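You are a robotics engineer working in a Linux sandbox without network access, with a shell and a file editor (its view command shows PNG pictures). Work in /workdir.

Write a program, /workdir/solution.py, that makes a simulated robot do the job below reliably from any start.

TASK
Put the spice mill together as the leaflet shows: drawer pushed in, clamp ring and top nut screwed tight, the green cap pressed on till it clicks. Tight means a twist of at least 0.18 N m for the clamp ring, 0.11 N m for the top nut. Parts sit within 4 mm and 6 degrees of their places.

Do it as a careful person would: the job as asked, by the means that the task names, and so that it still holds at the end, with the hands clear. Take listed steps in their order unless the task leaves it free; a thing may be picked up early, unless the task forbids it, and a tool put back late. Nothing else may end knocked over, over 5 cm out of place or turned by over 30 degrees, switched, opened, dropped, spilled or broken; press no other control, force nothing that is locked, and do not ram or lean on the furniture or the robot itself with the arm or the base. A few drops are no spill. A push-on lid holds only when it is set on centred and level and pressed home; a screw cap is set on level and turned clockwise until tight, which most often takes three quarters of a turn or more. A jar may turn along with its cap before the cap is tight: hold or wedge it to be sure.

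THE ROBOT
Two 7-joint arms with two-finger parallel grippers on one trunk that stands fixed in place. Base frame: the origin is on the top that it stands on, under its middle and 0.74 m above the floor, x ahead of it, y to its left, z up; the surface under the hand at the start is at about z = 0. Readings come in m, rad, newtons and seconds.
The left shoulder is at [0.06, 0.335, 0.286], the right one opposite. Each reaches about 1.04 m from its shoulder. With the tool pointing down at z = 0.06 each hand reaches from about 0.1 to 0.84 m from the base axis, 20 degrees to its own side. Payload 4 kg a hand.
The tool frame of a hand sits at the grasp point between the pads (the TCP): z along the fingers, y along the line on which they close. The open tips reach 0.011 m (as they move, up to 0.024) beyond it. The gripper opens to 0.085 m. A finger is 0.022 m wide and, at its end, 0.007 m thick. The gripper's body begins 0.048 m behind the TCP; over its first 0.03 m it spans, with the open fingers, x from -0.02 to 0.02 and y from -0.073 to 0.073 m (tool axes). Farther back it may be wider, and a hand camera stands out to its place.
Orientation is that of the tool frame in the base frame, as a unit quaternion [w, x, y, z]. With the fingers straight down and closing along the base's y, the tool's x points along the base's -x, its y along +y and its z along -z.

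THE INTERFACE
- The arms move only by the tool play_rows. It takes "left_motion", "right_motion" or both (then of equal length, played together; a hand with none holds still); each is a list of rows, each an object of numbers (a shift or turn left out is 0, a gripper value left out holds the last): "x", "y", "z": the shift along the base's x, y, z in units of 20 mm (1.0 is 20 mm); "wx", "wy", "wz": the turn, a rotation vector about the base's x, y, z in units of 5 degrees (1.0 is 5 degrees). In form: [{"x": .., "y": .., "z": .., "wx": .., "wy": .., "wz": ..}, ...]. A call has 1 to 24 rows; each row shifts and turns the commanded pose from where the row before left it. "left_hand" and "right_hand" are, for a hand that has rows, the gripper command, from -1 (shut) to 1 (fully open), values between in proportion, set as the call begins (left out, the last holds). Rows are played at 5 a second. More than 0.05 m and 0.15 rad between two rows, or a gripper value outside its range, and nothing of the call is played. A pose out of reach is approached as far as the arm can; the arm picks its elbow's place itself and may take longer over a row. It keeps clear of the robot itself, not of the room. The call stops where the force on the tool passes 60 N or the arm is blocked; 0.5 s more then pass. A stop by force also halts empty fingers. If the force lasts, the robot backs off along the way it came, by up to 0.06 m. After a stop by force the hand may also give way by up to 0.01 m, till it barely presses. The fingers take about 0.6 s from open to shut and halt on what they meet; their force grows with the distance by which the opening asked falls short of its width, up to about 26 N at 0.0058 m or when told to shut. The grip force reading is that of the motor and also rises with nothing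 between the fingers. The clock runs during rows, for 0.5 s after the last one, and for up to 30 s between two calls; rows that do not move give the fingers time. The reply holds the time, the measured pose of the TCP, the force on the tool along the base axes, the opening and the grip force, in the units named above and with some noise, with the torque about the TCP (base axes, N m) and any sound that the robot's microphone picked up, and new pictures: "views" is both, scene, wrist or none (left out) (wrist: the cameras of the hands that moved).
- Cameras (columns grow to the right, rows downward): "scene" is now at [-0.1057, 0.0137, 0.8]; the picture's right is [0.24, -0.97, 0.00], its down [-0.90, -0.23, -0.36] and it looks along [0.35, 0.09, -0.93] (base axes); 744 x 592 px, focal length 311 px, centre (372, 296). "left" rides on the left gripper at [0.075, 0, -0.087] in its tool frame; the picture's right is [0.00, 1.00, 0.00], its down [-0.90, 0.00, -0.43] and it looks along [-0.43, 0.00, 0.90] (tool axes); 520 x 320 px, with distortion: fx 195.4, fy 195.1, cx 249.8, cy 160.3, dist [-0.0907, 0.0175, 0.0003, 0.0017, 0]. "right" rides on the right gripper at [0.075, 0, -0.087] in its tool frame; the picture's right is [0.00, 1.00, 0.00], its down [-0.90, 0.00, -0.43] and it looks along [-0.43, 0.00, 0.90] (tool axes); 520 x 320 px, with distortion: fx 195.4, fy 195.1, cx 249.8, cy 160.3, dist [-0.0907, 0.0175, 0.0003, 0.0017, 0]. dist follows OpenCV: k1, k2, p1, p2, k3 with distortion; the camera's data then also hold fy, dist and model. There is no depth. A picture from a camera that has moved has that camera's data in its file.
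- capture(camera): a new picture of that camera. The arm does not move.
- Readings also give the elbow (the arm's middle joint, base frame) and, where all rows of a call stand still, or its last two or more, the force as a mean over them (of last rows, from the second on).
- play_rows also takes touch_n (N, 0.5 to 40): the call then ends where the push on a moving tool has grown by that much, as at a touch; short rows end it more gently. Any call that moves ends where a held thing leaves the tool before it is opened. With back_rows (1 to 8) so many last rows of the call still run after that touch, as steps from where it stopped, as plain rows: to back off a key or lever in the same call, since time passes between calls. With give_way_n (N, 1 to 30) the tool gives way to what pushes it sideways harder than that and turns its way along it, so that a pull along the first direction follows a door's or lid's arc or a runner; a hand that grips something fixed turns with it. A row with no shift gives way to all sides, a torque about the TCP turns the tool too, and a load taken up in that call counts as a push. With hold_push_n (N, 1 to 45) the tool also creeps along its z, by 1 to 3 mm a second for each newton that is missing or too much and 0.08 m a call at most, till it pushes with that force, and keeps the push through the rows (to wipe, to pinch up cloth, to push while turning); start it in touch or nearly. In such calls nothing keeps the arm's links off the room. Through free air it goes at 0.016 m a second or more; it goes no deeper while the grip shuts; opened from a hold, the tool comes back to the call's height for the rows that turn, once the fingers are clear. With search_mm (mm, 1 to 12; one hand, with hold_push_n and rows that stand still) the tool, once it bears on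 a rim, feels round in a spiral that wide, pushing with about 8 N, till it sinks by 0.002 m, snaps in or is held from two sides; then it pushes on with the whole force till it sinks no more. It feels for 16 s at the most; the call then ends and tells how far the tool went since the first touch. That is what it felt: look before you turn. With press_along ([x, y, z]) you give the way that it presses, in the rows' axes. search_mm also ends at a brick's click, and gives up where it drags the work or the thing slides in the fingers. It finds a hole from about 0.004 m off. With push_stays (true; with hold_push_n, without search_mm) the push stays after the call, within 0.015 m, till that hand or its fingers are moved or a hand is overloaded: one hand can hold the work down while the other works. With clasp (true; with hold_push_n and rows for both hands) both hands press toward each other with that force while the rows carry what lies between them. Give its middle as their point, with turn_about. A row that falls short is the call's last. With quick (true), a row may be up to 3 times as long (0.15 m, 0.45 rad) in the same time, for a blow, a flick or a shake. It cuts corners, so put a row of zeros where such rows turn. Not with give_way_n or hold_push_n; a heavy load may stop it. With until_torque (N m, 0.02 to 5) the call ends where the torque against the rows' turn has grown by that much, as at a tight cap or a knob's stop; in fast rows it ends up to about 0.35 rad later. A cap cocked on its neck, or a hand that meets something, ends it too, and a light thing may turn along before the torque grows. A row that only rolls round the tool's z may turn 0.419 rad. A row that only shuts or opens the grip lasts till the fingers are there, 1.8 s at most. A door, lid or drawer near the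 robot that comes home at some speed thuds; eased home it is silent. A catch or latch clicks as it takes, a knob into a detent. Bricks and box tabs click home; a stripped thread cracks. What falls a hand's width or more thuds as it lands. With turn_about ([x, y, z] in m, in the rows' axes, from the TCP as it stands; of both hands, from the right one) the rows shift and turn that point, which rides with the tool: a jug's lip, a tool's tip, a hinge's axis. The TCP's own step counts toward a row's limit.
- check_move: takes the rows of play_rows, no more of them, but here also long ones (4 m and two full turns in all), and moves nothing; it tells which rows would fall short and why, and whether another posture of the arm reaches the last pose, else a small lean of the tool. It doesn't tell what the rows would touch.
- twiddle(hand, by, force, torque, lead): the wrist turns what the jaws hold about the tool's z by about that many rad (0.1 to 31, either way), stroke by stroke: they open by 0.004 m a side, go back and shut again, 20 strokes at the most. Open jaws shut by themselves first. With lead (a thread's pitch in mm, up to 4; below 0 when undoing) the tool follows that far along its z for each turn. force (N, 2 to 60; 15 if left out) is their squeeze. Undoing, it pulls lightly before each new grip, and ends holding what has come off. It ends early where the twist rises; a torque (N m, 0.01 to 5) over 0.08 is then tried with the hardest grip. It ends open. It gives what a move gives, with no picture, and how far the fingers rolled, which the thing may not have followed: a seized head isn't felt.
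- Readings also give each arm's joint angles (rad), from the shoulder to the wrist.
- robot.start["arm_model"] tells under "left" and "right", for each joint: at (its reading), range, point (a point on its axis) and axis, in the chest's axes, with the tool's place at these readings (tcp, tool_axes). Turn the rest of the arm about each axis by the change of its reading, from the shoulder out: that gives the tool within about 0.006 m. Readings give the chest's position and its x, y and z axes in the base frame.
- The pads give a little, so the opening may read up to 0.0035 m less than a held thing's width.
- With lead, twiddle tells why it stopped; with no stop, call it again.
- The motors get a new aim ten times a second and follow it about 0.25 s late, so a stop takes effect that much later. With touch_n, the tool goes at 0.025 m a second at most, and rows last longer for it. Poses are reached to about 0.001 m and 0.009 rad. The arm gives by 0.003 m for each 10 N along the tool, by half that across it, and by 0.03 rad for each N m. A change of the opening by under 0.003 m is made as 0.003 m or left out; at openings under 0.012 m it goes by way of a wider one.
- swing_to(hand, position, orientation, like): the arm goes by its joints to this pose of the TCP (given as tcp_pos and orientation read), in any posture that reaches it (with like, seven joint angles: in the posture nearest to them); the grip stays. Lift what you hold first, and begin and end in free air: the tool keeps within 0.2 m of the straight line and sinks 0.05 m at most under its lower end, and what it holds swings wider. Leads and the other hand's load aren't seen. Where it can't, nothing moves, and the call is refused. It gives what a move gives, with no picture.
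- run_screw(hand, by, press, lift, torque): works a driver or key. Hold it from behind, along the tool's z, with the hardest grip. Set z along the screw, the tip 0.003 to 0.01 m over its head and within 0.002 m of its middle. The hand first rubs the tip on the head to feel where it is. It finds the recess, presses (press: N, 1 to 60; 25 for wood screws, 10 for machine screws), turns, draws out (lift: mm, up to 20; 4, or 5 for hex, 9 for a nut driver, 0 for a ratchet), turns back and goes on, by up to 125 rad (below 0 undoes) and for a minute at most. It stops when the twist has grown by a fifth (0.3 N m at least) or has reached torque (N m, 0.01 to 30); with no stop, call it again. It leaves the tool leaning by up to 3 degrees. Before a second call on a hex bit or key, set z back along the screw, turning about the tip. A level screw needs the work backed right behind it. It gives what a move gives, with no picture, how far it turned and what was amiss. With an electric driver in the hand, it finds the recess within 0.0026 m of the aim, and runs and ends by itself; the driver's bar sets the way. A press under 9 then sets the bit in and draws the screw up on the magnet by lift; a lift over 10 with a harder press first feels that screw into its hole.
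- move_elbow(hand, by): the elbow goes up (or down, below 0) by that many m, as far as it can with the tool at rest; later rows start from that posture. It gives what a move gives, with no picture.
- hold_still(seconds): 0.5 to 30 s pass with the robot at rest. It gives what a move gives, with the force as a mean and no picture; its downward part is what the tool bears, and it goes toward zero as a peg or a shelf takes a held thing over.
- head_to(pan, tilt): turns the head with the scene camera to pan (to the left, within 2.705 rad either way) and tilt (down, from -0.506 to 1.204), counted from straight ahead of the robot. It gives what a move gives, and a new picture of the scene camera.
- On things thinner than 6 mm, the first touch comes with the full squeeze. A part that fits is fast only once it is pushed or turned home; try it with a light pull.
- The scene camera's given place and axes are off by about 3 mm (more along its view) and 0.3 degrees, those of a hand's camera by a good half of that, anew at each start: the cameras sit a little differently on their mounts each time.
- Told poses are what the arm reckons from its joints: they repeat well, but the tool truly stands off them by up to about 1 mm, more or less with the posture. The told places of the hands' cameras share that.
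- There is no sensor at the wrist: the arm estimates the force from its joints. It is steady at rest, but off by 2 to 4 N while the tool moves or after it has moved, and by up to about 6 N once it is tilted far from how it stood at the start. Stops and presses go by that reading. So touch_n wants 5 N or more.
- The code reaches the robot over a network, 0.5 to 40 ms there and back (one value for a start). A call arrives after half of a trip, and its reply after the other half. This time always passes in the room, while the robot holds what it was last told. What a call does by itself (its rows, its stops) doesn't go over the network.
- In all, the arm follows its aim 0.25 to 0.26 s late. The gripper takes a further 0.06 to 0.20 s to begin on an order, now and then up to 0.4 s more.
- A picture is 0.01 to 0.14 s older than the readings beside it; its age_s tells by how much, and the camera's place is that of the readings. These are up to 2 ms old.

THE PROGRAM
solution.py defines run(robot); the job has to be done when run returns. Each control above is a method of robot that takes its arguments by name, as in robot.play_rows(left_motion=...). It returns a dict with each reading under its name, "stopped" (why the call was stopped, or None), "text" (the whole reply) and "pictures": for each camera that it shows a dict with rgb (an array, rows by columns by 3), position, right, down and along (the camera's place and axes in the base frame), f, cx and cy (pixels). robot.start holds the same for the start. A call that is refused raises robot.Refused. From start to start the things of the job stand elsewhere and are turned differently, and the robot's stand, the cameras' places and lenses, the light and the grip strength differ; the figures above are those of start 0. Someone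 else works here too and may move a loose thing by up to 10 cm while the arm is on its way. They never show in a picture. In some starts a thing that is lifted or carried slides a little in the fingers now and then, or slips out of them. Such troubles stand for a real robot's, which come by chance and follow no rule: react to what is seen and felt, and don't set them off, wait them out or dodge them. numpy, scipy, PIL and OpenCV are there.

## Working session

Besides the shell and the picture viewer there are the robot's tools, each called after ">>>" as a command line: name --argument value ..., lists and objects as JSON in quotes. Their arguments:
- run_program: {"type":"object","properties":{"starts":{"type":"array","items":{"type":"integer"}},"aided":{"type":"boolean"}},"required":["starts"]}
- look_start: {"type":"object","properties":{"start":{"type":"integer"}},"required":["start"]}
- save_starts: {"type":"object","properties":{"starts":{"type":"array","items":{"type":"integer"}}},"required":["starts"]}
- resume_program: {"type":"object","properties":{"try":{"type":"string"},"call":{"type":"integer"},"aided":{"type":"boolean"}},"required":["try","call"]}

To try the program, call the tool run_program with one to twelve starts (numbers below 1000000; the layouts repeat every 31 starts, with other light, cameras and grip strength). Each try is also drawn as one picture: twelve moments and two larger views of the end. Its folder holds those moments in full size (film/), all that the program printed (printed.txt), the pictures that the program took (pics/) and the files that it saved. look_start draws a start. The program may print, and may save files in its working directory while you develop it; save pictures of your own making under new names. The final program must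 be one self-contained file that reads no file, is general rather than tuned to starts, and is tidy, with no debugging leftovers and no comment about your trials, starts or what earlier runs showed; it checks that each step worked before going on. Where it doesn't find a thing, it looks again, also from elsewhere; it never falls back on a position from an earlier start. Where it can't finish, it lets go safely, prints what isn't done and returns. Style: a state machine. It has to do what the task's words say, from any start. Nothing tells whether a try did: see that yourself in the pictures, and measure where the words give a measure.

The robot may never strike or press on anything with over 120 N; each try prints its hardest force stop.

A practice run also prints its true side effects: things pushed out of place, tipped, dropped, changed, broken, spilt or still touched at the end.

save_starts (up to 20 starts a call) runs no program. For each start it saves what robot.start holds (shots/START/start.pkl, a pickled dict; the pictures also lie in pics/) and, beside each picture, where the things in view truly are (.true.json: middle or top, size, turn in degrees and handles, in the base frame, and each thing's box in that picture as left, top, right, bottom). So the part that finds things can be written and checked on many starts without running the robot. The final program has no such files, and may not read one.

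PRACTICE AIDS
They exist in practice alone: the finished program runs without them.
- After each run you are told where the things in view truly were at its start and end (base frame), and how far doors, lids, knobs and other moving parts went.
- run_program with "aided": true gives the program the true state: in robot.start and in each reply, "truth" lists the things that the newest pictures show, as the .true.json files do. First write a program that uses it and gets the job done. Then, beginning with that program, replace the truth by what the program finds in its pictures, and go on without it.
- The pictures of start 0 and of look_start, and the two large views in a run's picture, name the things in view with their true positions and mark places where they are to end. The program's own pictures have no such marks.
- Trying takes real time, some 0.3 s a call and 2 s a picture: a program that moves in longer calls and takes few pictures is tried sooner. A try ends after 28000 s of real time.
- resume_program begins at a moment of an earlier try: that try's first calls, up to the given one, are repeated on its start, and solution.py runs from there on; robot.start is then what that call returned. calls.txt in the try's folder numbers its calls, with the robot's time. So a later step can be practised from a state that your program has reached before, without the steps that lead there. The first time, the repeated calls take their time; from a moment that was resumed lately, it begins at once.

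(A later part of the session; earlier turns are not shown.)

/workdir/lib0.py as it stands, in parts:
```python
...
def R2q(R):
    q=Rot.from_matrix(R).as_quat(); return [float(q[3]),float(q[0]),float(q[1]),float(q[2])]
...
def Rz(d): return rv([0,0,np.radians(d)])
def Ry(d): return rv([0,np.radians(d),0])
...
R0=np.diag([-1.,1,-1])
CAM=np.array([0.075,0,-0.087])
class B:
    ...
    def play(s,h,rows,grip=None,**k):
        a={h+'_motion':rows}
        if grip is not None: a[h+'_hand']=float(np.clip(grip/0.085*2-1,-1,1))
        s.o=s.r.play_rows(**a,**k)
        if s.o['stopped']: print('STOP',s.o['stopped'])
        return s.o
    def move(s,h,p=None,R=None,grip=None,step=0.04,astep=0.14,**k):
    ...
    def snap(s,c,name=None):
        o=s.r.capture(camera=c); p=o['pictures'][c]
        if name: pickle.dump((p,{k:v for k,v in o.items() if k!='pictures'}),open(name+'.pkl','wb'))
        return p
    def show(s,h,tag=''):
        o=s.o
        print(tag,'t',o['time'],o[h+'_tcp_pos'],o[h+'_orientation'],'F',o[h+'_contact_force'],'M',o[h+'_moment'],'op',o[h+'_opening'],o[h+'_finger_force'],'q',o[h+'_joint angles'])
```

>>> run_program --starts '[0]'

```text
start 0: the program ran to its end; ended at 9 s after 9 calls; force stops 0; side effects: none; picture: runs/003_start0/film.png
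truly, at the start (base frame, m): spice mill box middle [0.162, 0.051, 0.049], turned -30.0 degrees; mill drawer middle [0.386, 0.408, 0.032], turned 101.0 degrees; burr ring middle [0.27, 0.29, 0.023], turned -90.0 degrees; mill spindle middle [0.39, 0.22, 0.078], turned -90.0 degrees; mill hopper middle [0.495, -0.066, 0.031], turned -64.0 degrees; hopper lid middle [0.365, -0.298, 0.024], turned -90.0 degrees; thrust washer middle [0.373, 0.276, 0.016], turned -100.0 degrees; mill crank middle [0.167, -0.216, 0.023], turned -114.0 degrees; lock collar middle [0.322, 0.277, 0.016], turned -84.0 degrees; crank knob middle [0.277, -0.343, 0.025], turned 23.0 degrees; clamp ring middle [0.341, 0.036, 0.02], turned -147.0 degrees; top nut middle [0.293, -0.131, 0.021], turned -63.0 degrees; knob cap middle [0.167, -0.113, 0.007], turned 119.0 degrees; spice mill leaflet middle [0.58, 0.26, 0.133], turned -90.0 degrees; white work board middle [0.34, 0.07, 0.012], turned -90.0 degrees
truly, at the end (base frame, m): spice mill box middle [0.162, 0.051, 0.049], turned -30.0 degrees; mill drawer middle [0.386, 0.408, 0.032], turned 101.0 degrees; burr ring middle [0.27, 0.29, 0.023], turned -90.0 degrees; mill spindle middle [0.39, 0.22, 0.078], turned -90.0 degrees; mill hopper middle [0.495, -0.066, 0.031], turned -64.0 degrees; hopper lid middle [0.365, -0.298, 0.024], turned -90.0 degrees; thrust washer middle [0.373, 0.276, 0.016], turned -100.0 degrees; mill crank middle [0.167, -0.216, 0.023], turned -114.0 degrees; lock collar middle [0.322, 0.277, 0.016], turned -84.0 degrees; crank knob middle [0.277, -0.343, 0.025], turned 23.0 degrees; clamp ring middle [0.341, 0.036, 0.02], turned -147.0 degrees; top nut middle [0.293, -0.131, 0.021], turned -63.0 degrees;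 knob cap middle [0.167, -0.113, 0.007], turned 119.0 degrees; spice mill leaflet middle [0.58, 0.26, 0.133], turned -90.0 degrees; white work board middle [0.34, 0.07, 0.012], turned -90.0 degrees; yellow t-shirt middle [0.311, -0.497, 0.032], its own corners (two of the hem, then the upper outer ends) [[0.315, -0.576, 0.001], [0.307, -0.504, 0.001], [0.409, -0.448, 0.001], [0.234, -0.552, 0.001]], the middle of its top edge [0.333, -0.413, 0.005], 20% lying open
/workdir/runs/003_start0 ['.link', 'solution.py', 'printed.txt', 'pics'] ['Refused', 'start']
 t 3.2 [0.4091, 0.2597, 0.2828] [0.258, 0.001, 0.966, -0.001] F [-0.3, -0.4, -1.5] M [-0.02, -0.22, -0.04] op 0.0851 0.1 q [-0.124, -0.171, -0.379, 2.224, 0.124, 0.574, 2.789]
time: 3.2
left_tcp_pos: [0.4091, 0.2597, 0.2828]
left_orientation: [0.258, 0.001, 0.966, -0.001]
left_contact_force: [-0.3, -0.4, -1.5]
left_moment: [-0.02, -0.22, -0.04]
left_opening: 0.0851
left_finger_force: 0.1
left_joint angles: [-0.124, -0.171, -0.379, 2.224, 0.124, 0.574, 2.789]
left_elbow: [-0.0142, 0.3271, 0.7001]
right_tcp_pos: [0.2992, -0.2997, 0.35]
right_orientation: [0.001, 0.0, 1.0, 0.0]
right_contact_force: [-0.9, 0.1, -0.3]
right_moment: [-0.02, -0.08, 0.05]
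right_opening: 0.0851
right_finger_force: 0.1
right_joint angles: [0.082, -0.169, -0.031, 1.869, -0.005, 1.438, 3.03]
right_elbow: [-0.0101, -0.341, 0.701]
left joints allow a turn about the tool's z of: [0.349, -6.283]
chest position: [0.0002, 0.0, 0.2859]
chest axes: [[1.0, 0.0, 0.0], [0.0, 1.0, 0.0], [0.0, 0.0, 1.0]]
head pan, tilt: [0.246, 1.201]
 t 4.1 [0.4683, 0.2609, 0.2819] [0.26, -0.002, 0.966, 0.001] F [1.0, -1.1, -0.8] M [0.0, 0.1, 0.03] op 0.0851 0.0 q [-0.138, -0.014, -0.393, 2.105, 0.241, 0.552, 2.707]
 t 7.1 [0.4683, 0.3593, 0.2822] [0.26, -0.002, 0.966, 0.001] F [0.2, -0.2, -1.2] M [-0.02, -0.09, -0.05] op 0.0851 0.1 q [1.03, -0.143, 1.047, 2.159, 0.202, 0.534, 3.037]
 t 9.4 [0.4681, 0.1608, 0.2818] [0.257, 0.003, 0.966, -0.002] F [0.0, -1.0, -1.6] M [0.06, 0.03, 0.08] op 0.0851 0.0 q [1.117, 0.07, 0.578, 2.028, 0.379, 0.635, 2.339]
```

```bash
cd /workdir; ls -la runs/003_start0 runs/003_start0/pics runs/003_start0/film; cat runs/003_start0/calls.txt; python3 -c "
from PIL import Image
import pickle
W=Image.new('RGB',(1040*2,640*2))
for i in range(4):
    p,o=pickle.load(open(f'runs/003_start0/a{i}.pkl','rb'))
    W.paste(Image.fromarray(p['rgb']).rotate(180).resize((1040,640),Image.LANCZOS),((i%2)*1040,(i//2)*640))
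W.save('pics/a.png')
"
```

```text
runs/003_start0:
total 3108
drwxr-xr-x 4 agent agent    4096 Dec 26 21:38 .
drwxr-xr-x 4 agent agent    4096 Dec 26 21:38 ..
-rw-r--r-- 1 agent agent  499871 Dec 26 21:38 a0.pkl
-rw-r--r-- 1 agent agent  499871 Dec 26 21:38 a1.pkl
-rw-r--r-- 1 agent agent  499871 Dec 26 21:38 a2.pkl
-rw-r--r-- 1 agent agent  499871 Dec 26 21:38 a3.pkl
-rw-r--r-- 1 agent agent     154 Jan  1  1970 calls.txt
drwxr-xr-x 2 agent agent    4096 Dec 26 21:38 film
-rw-r--r-- 1 agent agent 1137985 Jan  1  1970 film.png
drwxr-xr-x 2 agent agent    4096 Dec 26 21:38 pics
-rw-r--r-- 1 agent agent    1611 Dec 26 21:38 printed.txt
-rw-r--r-- 1 agent agent    2489 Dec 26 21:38 solution.py

runs/003_start0/film:
total 3344
drwxr-xr-x 2 agent agent   4096 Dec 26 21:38 .
drwxr-xr-x 4 agent agent   4096 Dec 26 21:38 ..
-rw-r--r-- 1 agent agent 300781 Jan  1  1970 00_0s.png
-rw-r--r-- 1 agent agent 300781 Jan  1  1970 01_0s.png
-rw-r--r-- 1 agent agent 300781 Jan  1  1970 02_0s.png
-rw-r--r-- 1 agent agent 270180 Jan  1  1970 03_7s.png
-rw-r--r-- 1 agent agent 270180 Jan  1  1970 04_7s.png
-rw-r--r-- 1 agent agent 270180 Jan  1  1970 05_7s.png
-rw-r--r-- 1 agent agent 270180 Jan  1  1970 06_7s.png
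-rw-r--r-- 1 agent agent 270180 Jan  1  1970 07_7s.png
-rw-r--r-- 1 agent agent 270180 Jan  1  1970 08_7s.png
-rw-r--r-- 1 agent agent 292412 Jan  1  1970 09_9s.png
-rw-r--r-- 1 agent agent 292412 Jan  1  1970 10_9s.png
-rw-r--r-- 1 agent agent 292412 Jan  1  1970 11_9s.png

runs/003_start0/pics:
total 2280
drwxr-xr-x 2 agent agent   4096 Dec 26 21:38 .
drwxr-xr-x 4 agent agent   4096 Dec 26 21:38 ..
-rw-r--r-- 1 agent agent    271 Jan  1  1970 000_left.json
-rw-r--r-- 1 agent agent 256122 Jan  1  1970 000_left.png
-rw-r--r-- 1 agent agent    272 Jan  1  1970 000_right.json
-rw-r--r-- 1 agent agent 233356 Jan  1  1970 000_right.png
-rw-r--r-- 1 agent agent    195 Jan  1  1970 000_scene.json
-rw-r--r-- 1 agent agent 757766 Jan  1  1970 000_scene.png
-rw-r--r-- 1 agent agent    273 Jan  1  1970 003_left.json
-rw-r--r-- 1 agent agent 257796 Jan  1  1970 003_left.png
-rw-r--r-- 1 agent agent    271 Jan  1  1970 005_left.json
-rw-r--r-- 1 agent agent 260166 Jan  1  1970 005_left.png
-rw-r--r-- 1 agent agent    272 Jan  1  1970 008_left.json
-rw-r--r-- 1 agent agent 258068 Jan  1  1970 008_left.png
-rw-r--r-- 1 agent agent    273 Jan  1  1970 010_left.json
-rw-r--r-- 1 agent agent 259810 Jan  1  1970 010_left.png
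1 1.9 s play_rows
2 3.2 s play_rows
3 3.2 s capture
4 4.1 s play_rows
5 4.1 s capture
6 7.1 s play_rows
7 7.1 s capture
8 9.4 s play_rows
9 9.4 s capture
```

View /workdir/pics/a.png

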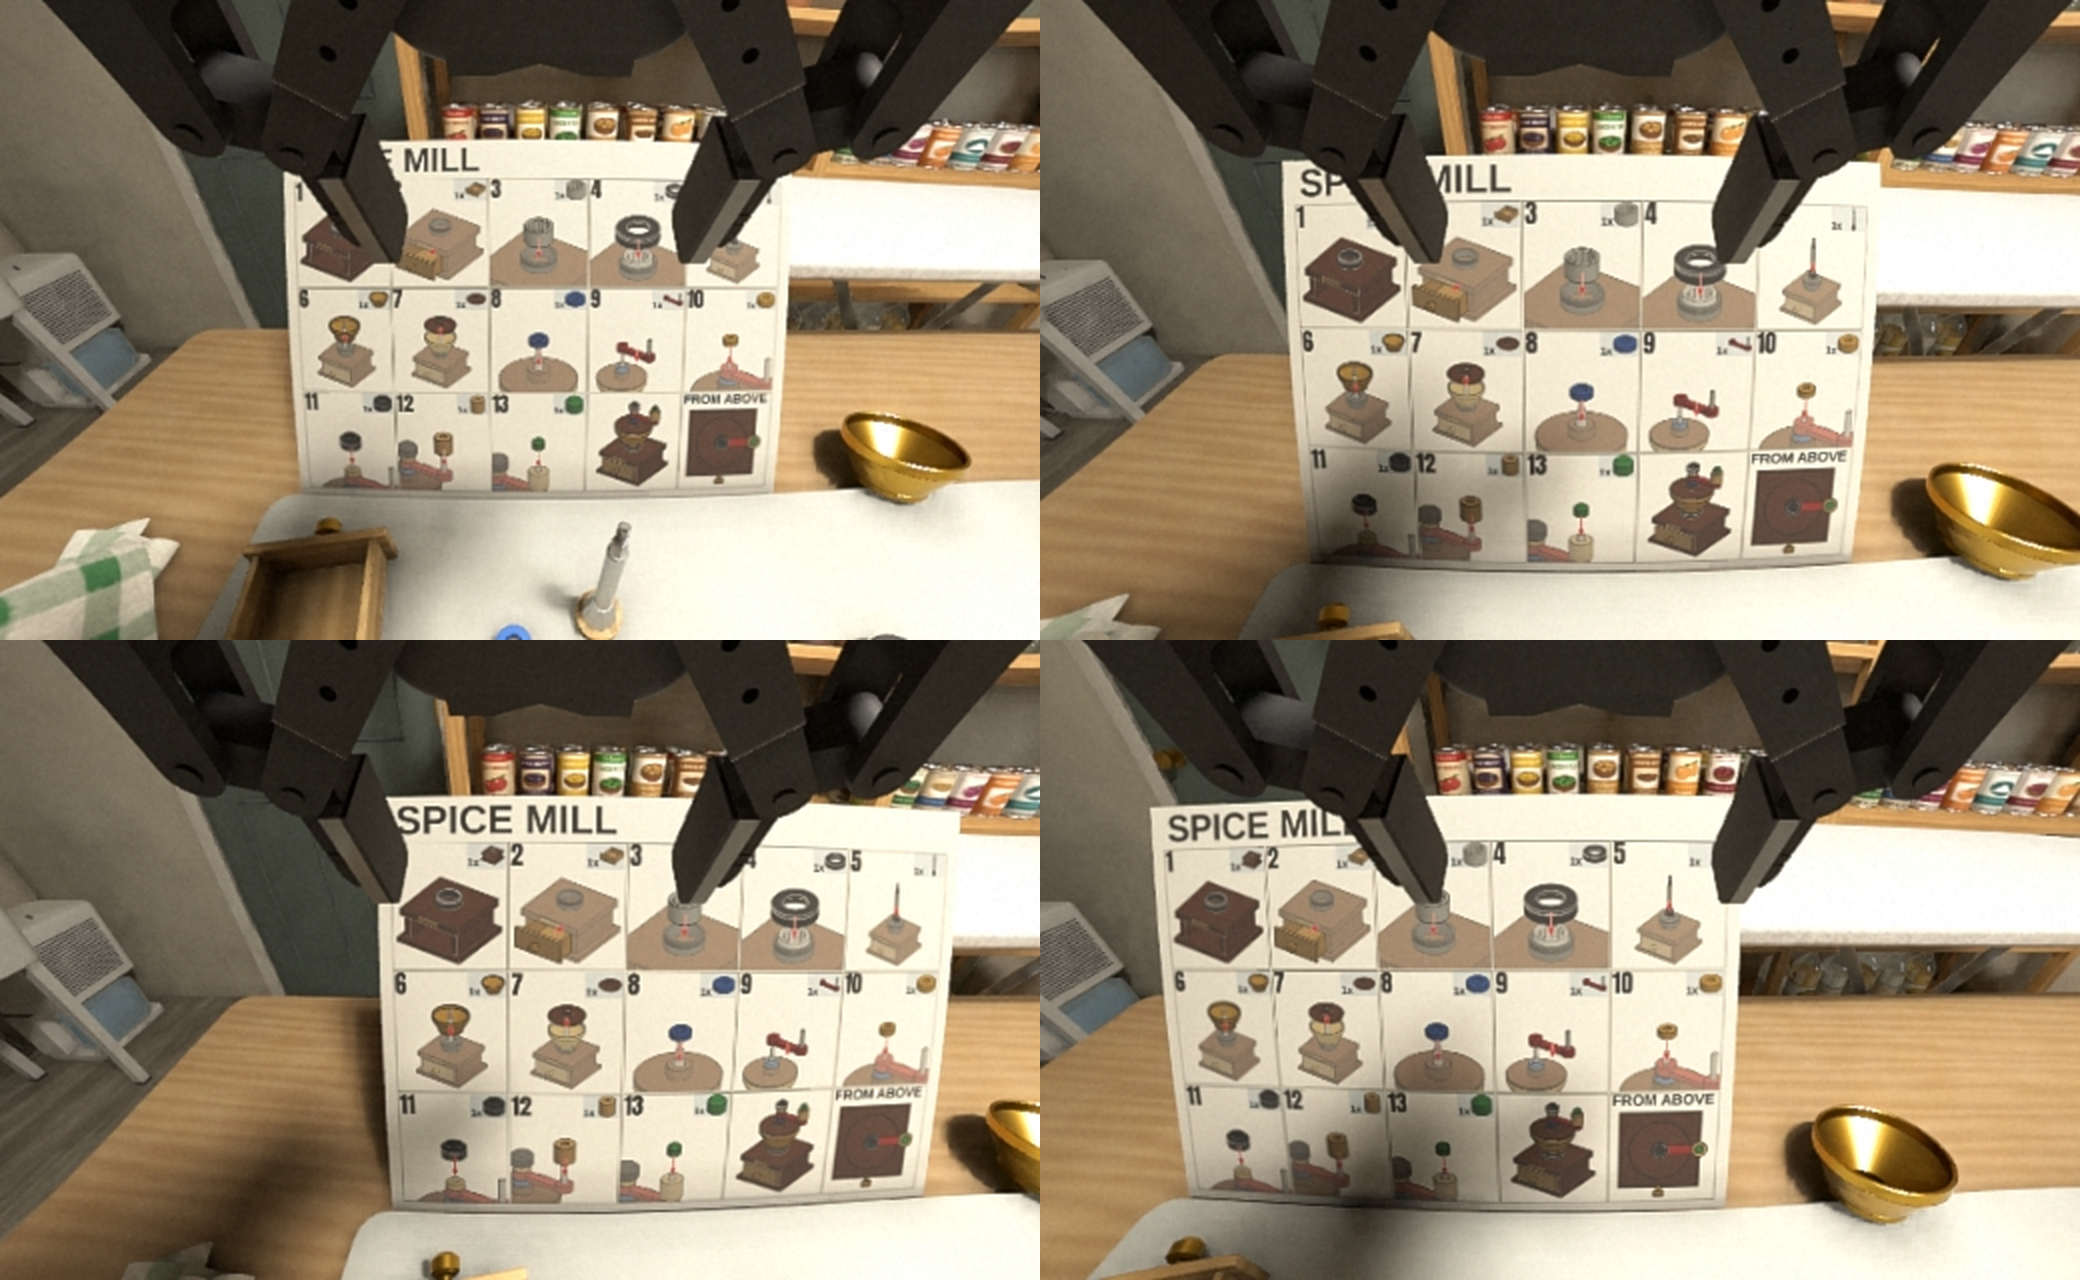

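View /workdir/runs/003_start0/film.png

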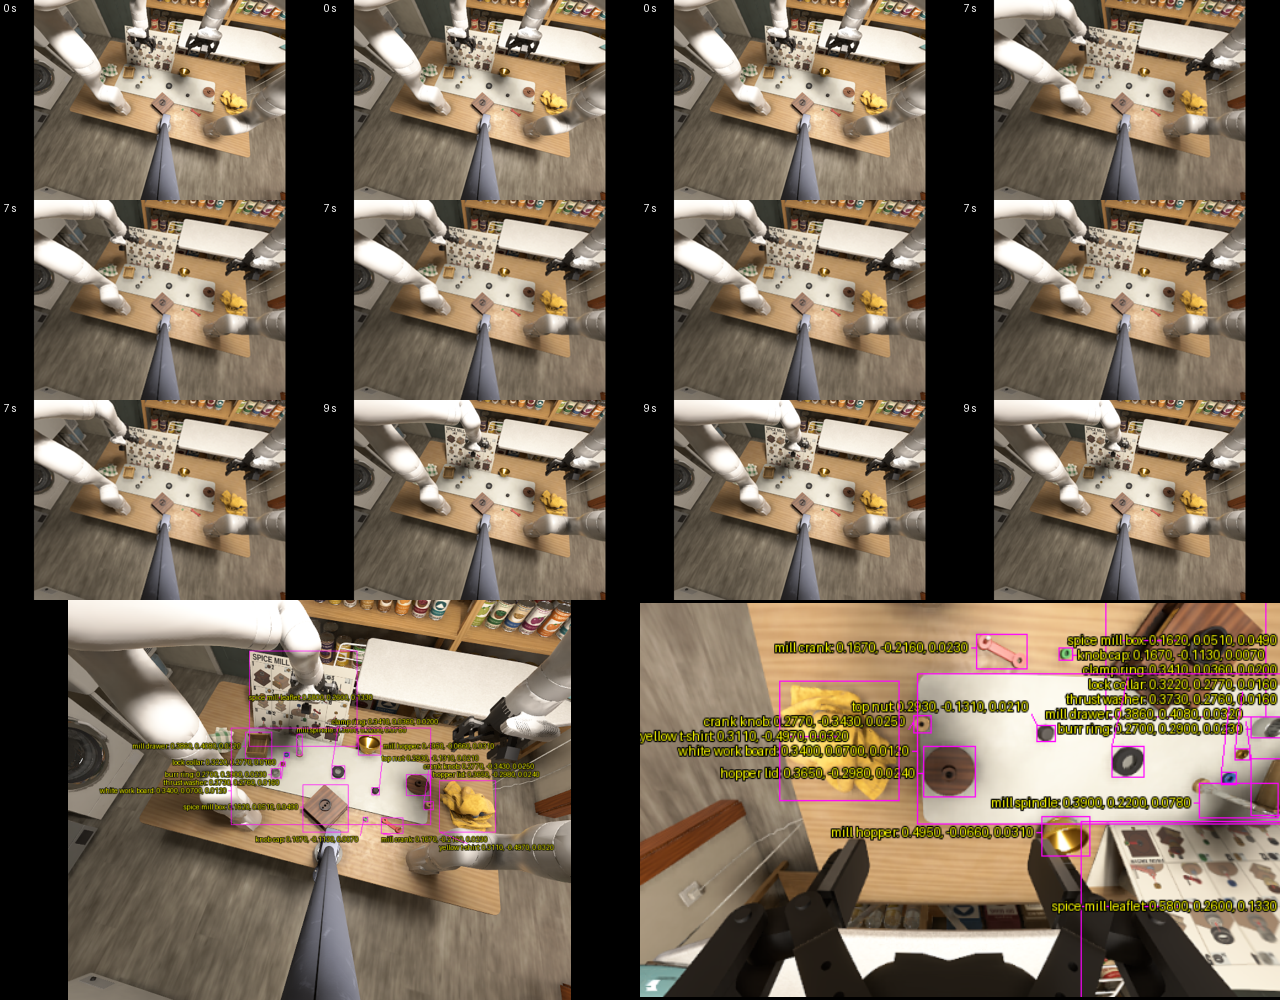

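```bash
cd /workdir; cat > vis0.py <<'E'
import numpy as np, cv2, pickle, json
from PIL import Image
def project(p,X):
    X=np.asarray(X,float); d=X-np.asarray(p['position'])
    z=d@np.asarray(p['along']); x=d@np.asarray(p['right'])/z; y=d@np.asarray(p['down'])/z
    if 'dist' in p:
        k1,k2,p1,p2,k3=p['dist']; r2=x*x+y*y; s=1+k1*r2+k2*r2*r2+k3*r2**3
        x,y=x*s+2*p1*x*y+p2*(r2+2*x*x), y*s+p1*(r2+2*y*y)+2*p2*x*y
    return np.stack([p['f']*x+p['cx'],p.get('fy',p['f'])*y+p['cy']],-1)
def rays(p,uv):
    uv=np.asarray(uv,float); K=np.array([[p['f'],0,p['cx']],[0,p.get('fy',p['f']),p['cy']],[0,0,1]])
    n=cv2.undistortPointsIter(uv.reshape(-1,1,2),K,np.asarray(p.get('dist',np.zeros(5)),float),None,None,(3,30,1e-9)).reshape(uv.shape)
    d=n[...,:1]*np.asarray(p['right'])+n[...,1:]*np.asarray(p['down'])+np.asarray(p['along'])
    return d/np.linalg.norm(d,axis=-1,keepdims=True)
def onz(p,uv,z):
    d=rays(p,uv); c=np.asarray(p['position']); return c+d*((z-c[2])/d[...,2:])
def tri(ps,uvs):
    A=np.zeros((3,3));b=np.zeros(3)
    for p,uv in zip(ps,uvs):
        d=rays(p,uv); M=np.eye(3)-np.outer(d,d); A+=M; b+=M@np.asarray(p['position'])
    return np.linalg.solve(A,b)
def plane(p,o,u,v,w,h,res,interp=cv2.INTER_CUBIC):
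    """picture of the plane through o; columns along u, rows along v"""
    i,j=np.meshgrid((np.arange(int(w/res))-(int(w/res)-1)/2)*res,(np.arange(int(h/res))-(int(h/res)-1)/2)*res)
    X=np.asarray(o)+i[...,None]*np.asarray(u)+j[...,None]*np.asarray(v)
    m=project(p,X).astype(np.float32)
    return cv2.remap(p['rgb'],m[...,0],m[...,1],interp)
def facing(p,c,w,res,up=(0,0,1)):
    a=np.asarray(c)-np.asarray(p['position']); a/=np.linalg.norm(a)
    u=np.cross(a,up)
    if np.linalg.norm(u)<0.15: u=np.cross(a,(1,0,0))
    u/=np.linalg.norm(u); v=np.cross(a,u)
    return plane(p,c,u,v,w,w,res)
def tile(ims,n,name):
    h=max(i.shape[0] for i in ims); w=max(i.shape[1] for i in ims)
    W=np.zeros((h*((len(ims)+n-1)//n),w*n,3),np.uint8)
    for k,i in enumerate(ims):
        if i.ndim==2: i=np.repeat(i[...,None],3,2)
        W[k//n*h:k//n*h+i.shape[0],k%n*w:k%n*w+i.shape[1]]=i
    Image.fromarray(W).save(name)
def load(f): return pickle.load(open(f,'rb'))
def loadpic(f):
    p=json.load(open(f[:-4]+'.json')); p={k:(np.array(v) if isinstance(v,list) else v) for k,v in p.items()}
    p['rgb']=np.array(Image.open(f).convert('RGB')); return p
E
python3 -c "
from vis0 import *
P=[load(f'runs/003_start0/a{i}.pkl')[0] for i in range(4)]
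def u(x,y,i): return np.array([519-(x-(i%2)*1040)/2,319-(y-(i//2)*640)/2])
print(tri([P[2],P[3]],[u(959,812,2),u(1735,800,3)]))
print(tri([P[2],P[3]],[u(393,1208,2),u(1193,1196,3)]))
print(tri([P[2],P[3]],[u(620,1094,2),u(1380,1092,3)]))
print(tri([P[2],P[3]],[u(739,972,2),u(1494,972,3)]))
print(tri([P[2],P[3]],[u(509,845,2),u(1267,848,3)]))
"
```

```text
[0.62880195 0.05388428 0.26346626]
[ 4.84696225e-01  4.70541275e-01 -1.36734547e-04]
[0.52762752 0.30178939 0.08747031]
[0.57460303 0.21802202 0.15986328]
[0.61753143 0.37946168 0.23578854]
```

```bash
cd /workdir; cat > ex2.py <<'E'
def run(robot):
    b=B(robot); h='left'
    b.move('right',[0.3,-0.3,0.35])
    R=Ry(-30)@R0
    def cam_at(c,R): 
        b.move(h,np.array(c)-R@CAM,R); b.show(h)
    n=np.array([-np.cos(0.5),0,np.sin(0.5)]); u=np.array([np.sin(0.5),0,np.cos(0.5)])
    cam_at([0.33,0.26,0.32],R)
    k=0
    for s,ys in ((0.26,(0.26,0.40,0.12)),(0.15,(0.12,0.26,0.40))):
        for y in ys:
            c=np.array([0.485,y,0])+u*s+n*0.148
            cam_at(c,R); b.snap(h,f'a{k}'); k+=1
E
cat lib0.py ex2.py > solution.py
```

```text
(no output)
```

>>> run_program --starts '[0]'

```text
start 0: the program ran to its end; ended at 14 s after 14 calls; force stops 0; side effects: none; picture: runs/004_start0/film.png
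truly, at the start (base frame, m): spice mill box middle [0.162, 0.051, 0.049], turned -30.0 degrees; mill drawer middle [0.386, 0.408, 0.032], turned 101.0 degrees; burr ring middle [0.27, 0.29, 0.023], turned -90.0 degrees; mill spindle middle [0.39, 0.22, 0.078], turned -90.0 degrees; mill hopper middle [0.495, -0.066, 0.031], turned -64.0 degrees; hopper lid middle [0.365, -0.298, 0.024], turned -90.0 degrees; thrust washer middle [0.373, 0.276, 0.016], turned -100.0 degrees; mill crank middle [0.167, -0.216, 0.023], turned -114.0 degrees; lock collar middle [0.322, 0.277, 0.016], turned -84.0 degrees; crank knob middle [0.277, -0.343, 0.025], turned 23.0 degrees; clamp ring middle [0.341, 0.036, 0.02], turned -147.0 degrees; top nut middle [0.293, -0.131, 0.021], turned -63.0 degrees; knob cap middle [0.167, -0.113, 0.007], turned 119.0 degrees; spice mill leaflet middle [0.58, 0.26, 0.133], turned -90.0 degrees; white work board middle [0.34, 0.07, 0.012], turned -90.0 degrees
truly, at the end (base frame, m): spice mill box middle [0.162, 0.051, 0.049], turned -30.0 degrees; mill drawer middle [0.386, 0.408, 0.032], turned 101.0 degrees; burr ring middle [0.27, 0.29, 0.023], turned -90.0 degrees; mill spindle middle [0.39, 0.22, 0.078], turned -90.0 degrees; mill hopper middle [0.495, -0.066, 0.031], turned -64.0 degrees; hopper lid middle [0.365, -0.298, 0.024], turned -90.0 degrees; thrust washer middle [0.373, 0.276, 0.016], turned -100.0 degrees; mill crank middle [0.167, -0.216, 0.023], turned -114.0 degrees; lock collar middle [0.322, 0.277, 0.016], turned -84.0 degrees; crank knob middle [0.277, -0.343, 0.025], turned 23.0 degrees; clamp ring middle [0.341, 0.036, 0.02], turned -147.0 degrees; top nut middle [0.293, -0.131, 0.021], turned -63.0 degrees;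 knob cap middle [0.167, -0.113, 0.007], turned 119.0 degrees; spice mill leaflet middle [0.58, 0.26, 0.133], turned -90.0 degrees; checked towel middle [0.324, 0.621, 0.024], its own corners [[0.222, 0.707, 0.005], [0.299, 0.627, 0.001], [0.442, 0.629, 0.001], [0.358, 0.512, 0.002]], 16% lying open; yellow t-shirt middle [0.311, -0.497, 0.032], its own corners (two of the hem, then the upper outer ends) [[0.315, -0.576, 0.001], [0.307, -0.504, 0.001], [0.409, -0.448, 0.001], [0.234, -0.552, 0.001]], the middle of its top edge [0.333, -0.413, 0.005], 20% lying open
 t 3.8 [0.438, 0.26, 0.2824] [0.255, 0.001, 0.967, 0.001] F [1.0, -0.5, -1.6] M [0.02, 0.0, -0.05] op 0.0851 0.1 q [-0.124, -0.089, -0.382, 2.162, 0.182, 0.569, 2.751]
 t 5.2 [0.5888, 0.2606, 0.2605] [0.262, 0.0, 0.965, -0.002] F [1.1, -0.9, -2.4] M [0.11, 0.01, -0.08] op 0.0851 0.1 q [-0.101, 0.29, -0.354, 1.845, 0.405, 0.534, 2.628]
 t 6.5 [0.5883, 0.3997, 0.2623] [0.26, 0.0, 0.966, -0.001] F [0.7, -1.2, -1.2] M [0.1, 0.01, -0.05] op 0.0851 0.1 q [-0.712, 0.342, -0.682, 1.829, 0.305, 0.532, 3.033]
 t 9.2 [0.5882, 0.1207, 0.2612] [0.258, -0.001, 0.966, 0.003] F [1.4, 0.0, -2.2] M [-0.07, 0.14, 0.04] op 0.0851 0.0 q [0.183, 0.414, -0.463, 1.681, 0.705, 0.752, 2.122]
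 t 11.1 [0.5356, 0.1189, 0.1651] [0.259, 0.002, 0.966, -0.002] F [0.5, -0.1, -1.2] M [0.09, -0.01, 0.03] op 0.0851 0.1 q [0.405, 0.445, -0.23, 1.981, 0.981, 0.457, 1.714]
 t 12.4 [0.5356, 0.2605, 0.1645] [0.26, -0.001, 0.966, -0.001] F [0.2, -1.5, -0.9] M [0.2, -0.11, 0.17] op 0.0851 0.1 q [0.014, 0.349, -0.246, 2.152, 0.984, 0.232, 1.997]
 t 13.7 [0.5353, 0.4012, 0.1642] [0.259, -0.002, 0.966, 0.0] F [0.4, -0.7, -1.4] M [0.1, -0.01, -0.09] op 0.0851 0.0 q [-0.703, 0.414, -0.623, 2.142, 0.843, 0.197, 2.527]
```

```bash
cd /workdir; python3 -c "
from vis0 import *
P=[load(f'runs/004_start0/a{i}.pkl')[0] for i in range(6)]
u=np.array([np.sin(0.5),0,np.cos(0.5)])
ims=[]
for i,y,s in [(1,0.395,0.228),(0,0.26,0.228),(2,0.125,0.228),(5,0.395,0.135),(4,0.26,0.135),(3,0.125,0.135),(5,0.395,0.05),(4,0.26,0.05),(3,0.125,0.05)]:
    ims.append(plane(P[i],np.array([0.485,y,0])+u*s,[0,-1,0],-u,0.15,0.1,0.00028))
tile(ims,3,'pics/a.png')
"
```

```text
(no output)
```

View /workdir/pics/a.png

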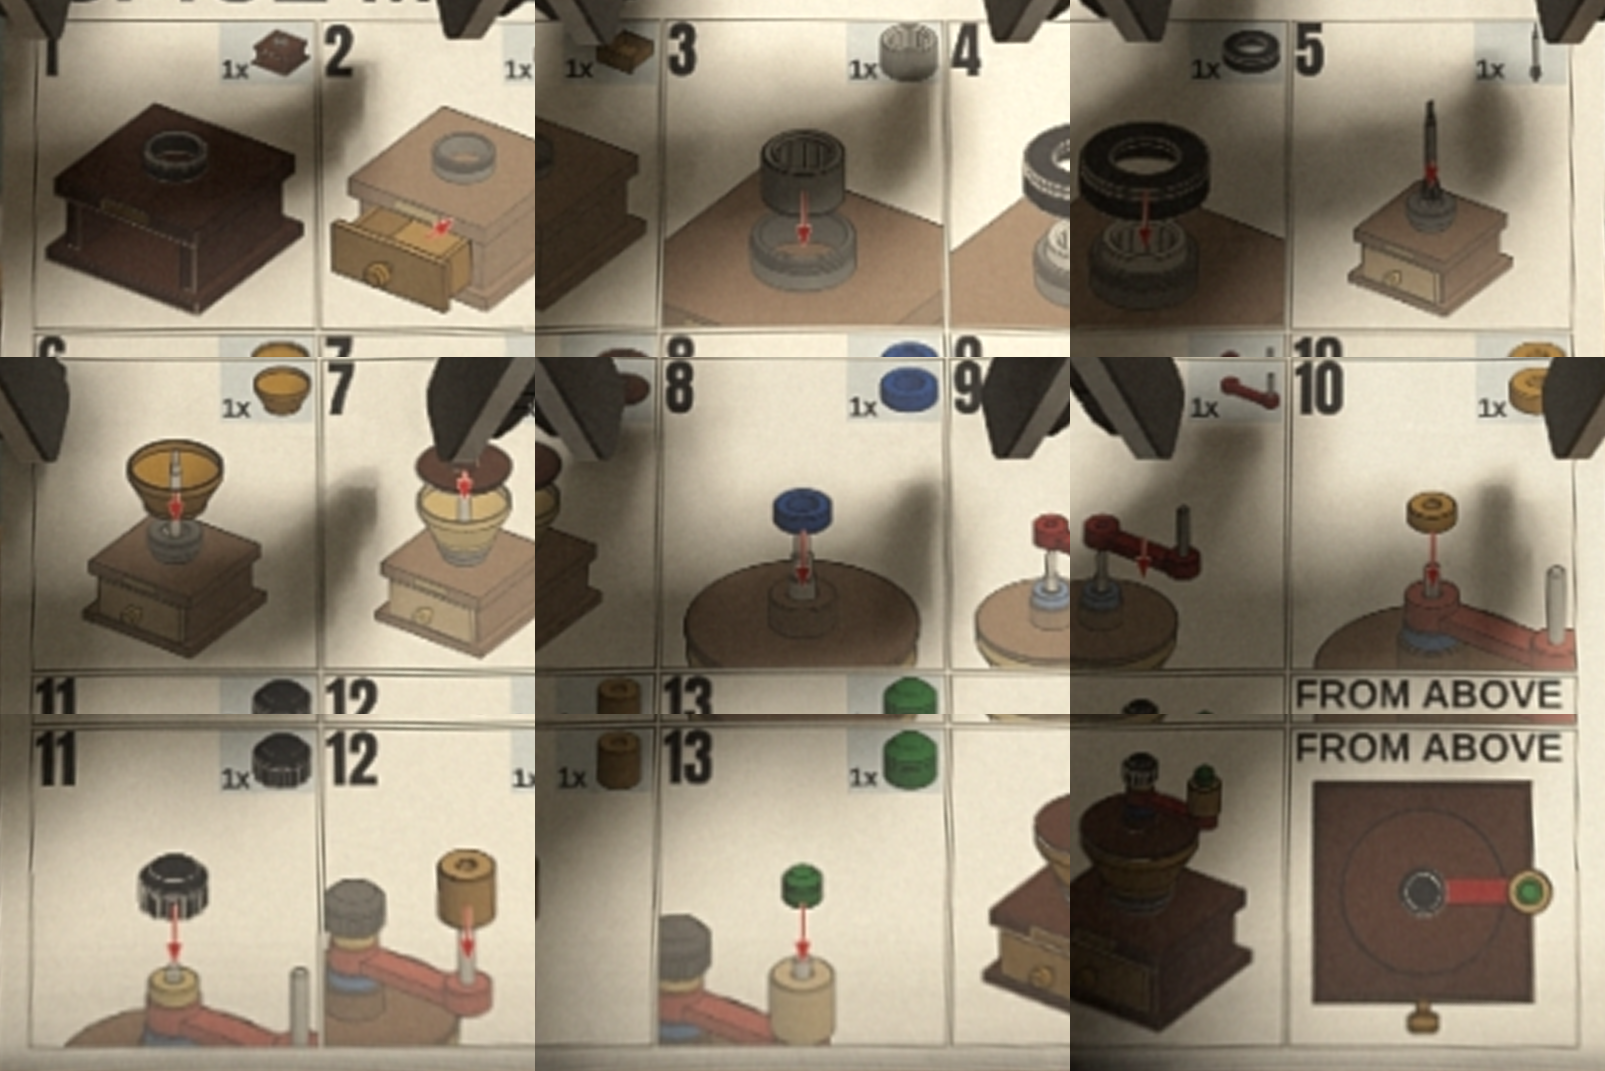

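```bash
cd /workdir; cat > kin0.py <<'E'
class Arm:
    def __init__(s,m,chest):
        s.at=np.array(m['at']); s.lim=np.array(m['range']); s.pt=np.array(m['point'])+chest
        s.ax=np.array(m['axis']); s.ax/=np.linalg.norm(s.ax,axis=1)[:,None]
        s.tcp=np.array(m['tcp'])+chest; s.R=Rot.from_matrix(np.array(m['tool_axes']).T).as_matrix()
    def fk(s,q):
        R=np.eye(3); t=np.zeros(3); P=np.zeros((7,3)); A=np.zeros((7,3))
        Rs=Rot.from_rotvec(s.ax*(np.asarray(q)-s.at)[:,None]).as_matrix()
        for i in range(7):
            P[i]=R@s.pt[i]+t; A[i]=R@s.ax[i]
            t=t+R@(s.pt[i]-Rs[i]@s.pt[i]); R=R@Rs[i]
        return R@s.tcp+t,R@s.R,P,A
    def ik(s,p,R,q0,it=60):
        q=np.array(q0,float)
        for k in range(it):
            pp,RR,P,A=s.fk(q)
            e=np.r_[p-pp,Rot.from_matrix(R@RR.T).as_rotvec()*0.3]
            J=np.r_[np.cross(A,pp-P).T,A.T*0.3]
            Ji=J.T@np.linalg.inv(J@J.T+1e-4*np.eye(6))
            g=np.cross(A,P[3]-P)[:,2]; g[3:]=0
            g[2]-=0.02*q[2]
            d=Ji@e+(np.eye(7)-Ji@J)@g*(1.0 if k<it-10 else 0)
            d*=min(1,0.4/ (np.abs(d).max()+1e-9))
            q=q+d; q[6]=(q[6]+np.pi)%(2*np.pi)-np.pi; q[:6]=np.clip(q[:6],s.lim[:6,0],s.lim[:6,1])
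        return q,np.linalg.norm(e)
def frame(z,x):
    z=np.array(z,float); z/=np.linalg.norm(z); x=np.array(x,float); x-=z*(x@z); x/=np.linalg.norm(x)
    return np.c_[x,np.cross(z,x),z]
E
cat > t.py <<'E'
exec(open('lib0.py').read()+open('kin0.py').read())
d=pickle.load(open('shots/0/start.pkl','rb'))
np.set_printoptions(precision=3,suppress=True)
A={h:Arm(d['arm_model'][h],np.array(d['chest position'])) for h in('left','right')}
print(A['left'].fk([0.405, 0.445, -0.23, 1.981, 0.981, 0.457, 1.714])[:2])
for h in A: print(A[h].fk(np.zeros(7)))
seed=[0,0.3,0,1.8,0,1.0,0]
for h,p,R in [('right',[0.4,0,0.25],frame([0,1,0],[0,0,1])),('left',[0.4,-0.02,0.32],frame([0,0,-1],[0,1,0])),('left',[0.4,-0.02,0.32],frame([0,-.866,-.5],[0,1,0])),('left',[0.4,0,0.25],frame([0,-1,0],[0,0,1])),('right',[0.4,0.02,0.32],frame([0,0,-1],[0,-1,0])),('right',[0.4,0.02,0.32],frame([0,0.866,-.5],[0,-1,0]))]:
    q,e=A[h].ik(np.array(p),R,seed); print(h,q,e,A[h].fk(q)[2][3])
for h,p in [('left',[0.3,0.1,0.1]),('right',[0.3,0.1,0.1]),('right',[0.054,-0.135,0.01]),('right',[0.15,-0.27,0.02]),('left',[0.15,0.25,0.01]),('left',[0.3,0.1,0.35]),('right',[0.3,0.1,0.35])]:
    q,e=A[h].ik(np.array(p),R0,seed); print(h,p,q,e,A[h].fk(q)[2][3])
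E
python3 t.py
```

```text
(array([0.536, 0.118, 0.165]), array([[-0.866,  0.006,  0.5  ],
       [ 0.004,  1.   , -0.006],
       [-0.5  , -0.003, -0.866]]))
(array([0.06 , 0.329, 1.33 ]), array([[-1.,  0.,  0.],
       [-0., -1.,  0.],
       [ 0.,  0.,  1.]]), array([[0.06 , 0.33 , 0.158],
       [0.06 , 0.335, 0.286],
       [0.06 , 0.342, 0.496],
       [0.06 , 0.335, 0.707],
       [0.06 , 0.329, 0.915],
       [0.06 , 0.329, 1.021],
       [0.06 , 0.329, 1.188]]), array([[ 0.,  0., -1.],
       [-0.,  1.,  0.],
       [ 0.,  0.,  1.],
       [-0.,  1., -0.],
       [ 0.,  0.,  1.],
       [-0.,  1., -0.],
       [ 0.,  0.,  1.]]))
(array([ 0.06 , -0.329,  1.331]), array([[-1.,  0.,  0.],
       [-0., -1.,  0.],
       [ 0.,  0.,  1.]]), array([[ 0.06 , -0.33 ,  0.158],
       [ 0.06 , -0.335,  0.286],
       [ 0.06 , -0.342,  0.496],
       [ 0.06 , -0.335,  0.707],
       [ 0.06 , -0.329,  0.915],
       [ 0.06 , -0.329,  1.021],
       [ 0.06 , -0.329,  1.189]]), array([[ 0.,  0.,  1.],
       [-0.,  1.,  0.],
       [-0.,  0., -1.],
       [ 0.,  1.,  0.],
       [ 0., -0., -1.],
       [ 0.,  1., -0.],
       [-0., -0., -1.]]))
right [ 0.07   0.85   0.017  2.216 -1.63   1.579  3.065] 1.6776180219558837e-16 [ 0.376 -0.313  0.563]
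left [ 0.825  0.43   0.045  1.264 -0.019  1.448 -2.353] 3.5179955561584305e-16 [0.183 0.205 0.668]
left [ 0.237  0.288  0.004  2.034 -1.307  1.062 -0.951] 3.0795815917809535e-16 [0.178 0.307 0.689]
left [ 0.07   0.85   0.017  2.216 -1.63   1.579  3.065] 1.824897239030055e-16 [0.376 0.313 0.563]
right [ 0.825  0.43   0.045  1.264 -0.019  1.448 -2.352] 2.4256487855455345e-16 [ 0.183 -0.205  0.668]
right [ 0.236  0.289  0.004  2.034 -1.307  1.062 -0.95 ] 4.3439523106507413e-16 [ 0.178 -0.307  0.689]
left [0.3, 0.1, 0.1] [ 0.634  0.405 -0.162  2.17   0.117  0.574  2.259] 2.838760359222887e-16 [0.196 0.237 0.673]
right [0.3, 0.1, 0.1] [ 1.118  0.658  0.092  1.642 -0.075  0.845  2.146] 1.020827997202567e-16 [ 0.178 -0.101  0.619]
right [0.054, -0.135, 0.01] [ 1.516  0.585 -0.108  2.531 -0.488 -0.128  2.02 ] 0.09798407988260002 [ 0.078 -0.099  0.637]
right [0.15, -0.27, 0.02] [ 0.435  0.301 -0.167  2.531 -0.583 -0.09   3.128] 0.269088422177081 [ 0.175 -0.283  0.688]
left [0.15, 0.25, 0.01] [ 0.807  0.402  0.113  2.531  0.261 -0.171  2.181] 0.26011802232393927 [0.179 0.214 0.673]
left [0.3, 0.1, 0.35] [ 0.435  0.064 -0.349  1.66   0.022  1.422  2.355] 1.704349926236544e-16 [0.085 0.325 0.706]
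right [0.3, 0.1, 0.35] [ 1.099  0.436  0.068  1.16  -0.029  1.547  2.105] 1.395568072037742e-16 [ 0.146 -0.174  0.667]
```

```bash
cd /workdir; cat > ex3.py <<'E'
def run(robot):
    b=B(robot); T={}
    for t in robot.start['truth']: T[t['name']]=t
    print(robot.start['truth'][0])
    A={h:Arm(robot.start['arm_model'][h],np.array(robot.start['chest position'])) for h in('left','right')}
    seed=[0,0.3,0,1.8,0,1.0,0]
    def swing(h,p,R):
        q,e=A[h].ik(np.array(p,float),R,seed)
        b.o=robot.swing_to(hand=h,position=[float(x) for x in p],orientation=R2q(R),like=[float(x) for x in np.clip(q,-3.05,3.05)]); b.show(h,'swing')
    def show(h,name,z,tag,yaw=None,pos=None):
        g='right' if h=='left' else 'left'; s=1 if h=='left' else -1
        c=np.array(T[name]['centre']) if pos is None else np.array(pos); R=frame([0,0,-1],[0,s,0]) if yaw is None else Rz(yaw)@R0
        b.move(h,[c[0],c[1],0.33],R)
        b.move(h,[c[0],c[1],z+0.06],R,grip=min(0.085,T[name]['size'][0]+0.03)); b.snap(h,tag+'0')
        b.move(h,[c[0],c[1],z],R,step=0.01)
        b.play(h,[{}],grip=0); b.show(h,name); b.snap(h,tag+'1')
        b.move(h,[c[0],c[1],0.35],R)
        up=0.03 if tag!='spindle' else 0.05
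        b.move(h,[0.4,-0.025*s,0.30+up],frame([0,0,-1],[0,s,0])); b.snap(g,tag+'2')
        b.move(h,[0.4,-0.025*s*(tag!='spindle')+0.06*(tag=='spindle'),0.31],frame([0,-s*.94,-.34],[0,s,0])); b.snap(g,tag+'3')
        b.move(h,[0.4,-0.025*s,0.35],frame([0,0,-1],[0,s,0]))
        b.move(h,[c[0],c[1],0.35],R); b.move(h,[c[0],c[1],z+0.01],R); b.move(h,[c[0],c[1],z+0.0005],R,step=0.005)
        b.play(h,[{}],grip=min(0.085,T[name]['size'][0]+0.03))
        b.move(h,[c[0],c[1],0.35],R)
    swing('right',[0.4,0,0.25],frame([0,1,0],[0,0,1]))
    show('left','burr ring',0.04,'burr')
    show('left','thrust washer',0.037,'washer',yaw=-30)
    show('left','lock collar',0.037,'collar',yaw=-30)
    show('left','mill spindle',0.11,'spindle')
E
cat lib0.py kin0.py ex3.py > solution.py
```

```text
(no output)
```

>>> run_program --starts '[0]' --aided true

```text
start 0: the program ran to its end; ended at 108 s after 69 calls; force stops 0; side effects: none; picture: runs/005_start0/film.png
truly, at the start (base frame, m): spice mill box middle [0.162, 0.051, 0.049], turned -30.0 degrees; mill drawer middle [0.386, 0.408, 0.032], turned 101.0 degrees; burr ring middle [0.27, 0.29, 0.023], turned -90.0 degrees; mill spindle middle [0.39, 0.22, 0.078], turned -90.0 degrees; mill hopper middle [0.495, -0.066, 0.031], turned -64.0 degrees; hopper lid middle [0.365, -0.298, 0.024], turned -90.0 degrees; thrust washer middle [0.373, 0.276, 0.016], turned -100.0 degrees; mill crank middle [0.167, -0.216, 0.023], turned -114.0 degrees; lock collar middle [0.322, 0.277, 0.016], turned -84.0 degrees; crank knob middle [0.277, -0.343, 0.025], turned 23.0 degrees; clamp ring middle [0.341, 0.036, 0.02], turned -147.0 degrees; top nut middle [0.293, -0.131, 0.021], turned -63.0 degrees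; knob cap middle [0.167, -0.113, 0.007], turned 119.0 degrees; spice mill leaflet middle [0.58, 0.26, 0.133], turned -90.0 degrees; white work board middle [0.34, 0.07, 0.012], turned -90.0 degrees
truly, at the end (base frame, m): spice mill box middle [0.162, 0.051, 0.049], turned -30.0 degrees; mill drawer middle [0.386, 0.408, 0.032], turned 101.0 degrees; burr ring middle [0.27, 0.29, 0.023], turned -89.0 degrees; mill spindle middle [0.39, 0.22, 0.078], turned -90.0 degrees; mill hopper middle [0.495, -0.066, 0.031], turned -64.0 degrees; hopper lid middle [0.365, -0.298, 0.024], turned -90.0 degrees; thrust washer middle [0.373, 0.277, 0.016], turned -102.0 degrees; mill crank middle [0.167, -0.216, 0.023], turned -114.0 degrees; lock collar middle [0.322, 0.278, 0.016], turned -83.0 degrees; crank knob middle [0.277, -0.343, 0.025], turned 23.0 degrees; clamp ring middle [0.341, 0.036, 0.02], turned -147.0 degrees; top nut middle [0.293, -0.131, 0.021], turned -63.0 degrees; knob cap middle [0.167, -0.113, 0.007], turned 119.0 degrees; white work board middle [0.34, 0.07, 0.012], turned -90.0 degrees; spice mill leaflet middle [0.58, 0.26, 0.133], turned -90.0 degrees
{'name': 'spice mill box', 'centre': [0.162, 0.051, 0.049], 'size': [0.128, 0.128, 0.082], 'yaw': -30.0, 'tilt': 6, 'foot_top_z': [0.0, 0.099]}
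swing t 5.7 [0.3998, -0.0, 0.2499] [-0.5, 0.5, 0.5, 0.501] F [-1.5, -5.6, 1.9] M [-0.27, -0.03, -0.28] op 0.0851 0.1 q [0.126, 0.85, 0.093, 2.22, -1.642, 1.634, 3.06]
burr ring t 14.3 [0.2714, 0.2902, 0.0655] [-0.004, 0.708, 0.706, -0.002] F [-0.1, -0.3, -1.4] M [0.0, -0.01, -0.2] op 0.0 21.2 q [-0.7, 0.995, -1.501, 2.527, 1.253, 1.073, 2.991]
thrust washer t 41.2 [0.3736, 0.2758, 0.0375] [0.002, 0.26, 0.965, 0.0] F [-0.1, -0.1, -0.4] M [0.09, -0.13, -0.01] op 0.0236 25.4 q [-0.651, 1.197, -1.429, 2.25, 1.36, 1.234, 2.133]
lock collar t 66.1 [0.3226, 0.2767, 0.037] [0.0, 0.261, 0.965, -0.001] F [-0.7, 0.3, -0.7] M [-0.07, 0.01, -0.15] op 0.02 25.6 q [-0.646, 1.197, -1.471, 2.403, 1.382, 1.23, 1.965]
mill spindle t 92.3 [0.3898, 0.2206, 0.1103] [0.001, 0.708, 0.706, 0.0] F [-0.9, 0.7, -0.2] M [-0.13, -0.05, -0.05] op 0.0108 25.1 q [-0.44, 1.468, -1.93, 2.093, 1.299, 1.824, 3.011]
```

```bash
cd /workdir; cat > v1.py <<'E'
from vis0 import *
import sys
from scipy.spatial.transform import Rotation as Rot
def q2R(q): return Rot.from_quat([q[1],q[2],q[3],q[0]]).as_matrix()
d=sys.argv[1]; h=sys.argv[2]; ims=[]
for a in sys.argv[3:]:
    tag,off,w=a.split(':'); off=float(off); w=float(w)
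    for k in range(4):
        p,o=load(f'{d}/{tag}{k}.pkl'); R=q2R(o[h+'_orientation']); c=np.array(o[h+'_tcp_pos'])+R[:,2]*(off+(0.06 if k==0 else 0))
        ims.append(facing(p,c,w,w/360))
tile(ims,4,'pics/a.png')
E
python3 v1.py runs/005_start0 left washer:0.02:0.05 collar:0.02:0.05 spindle:0.03:0.17
```

```text
Traceback (most recent call last):
  File "/workdir/v1.py", line 9, in <module>
    p,o=load(f'{d}/{tag}{k}.pkl'); R=q2R(o[h+'_orientation']); c=np.array(o[h+'_tcp_pos'])+R[:,2]*(off+(0.06 if k==0 else 0))
                                         ~^^^^^^^^^^^^^^^^^^
KeyError: 'left_orientation'
```

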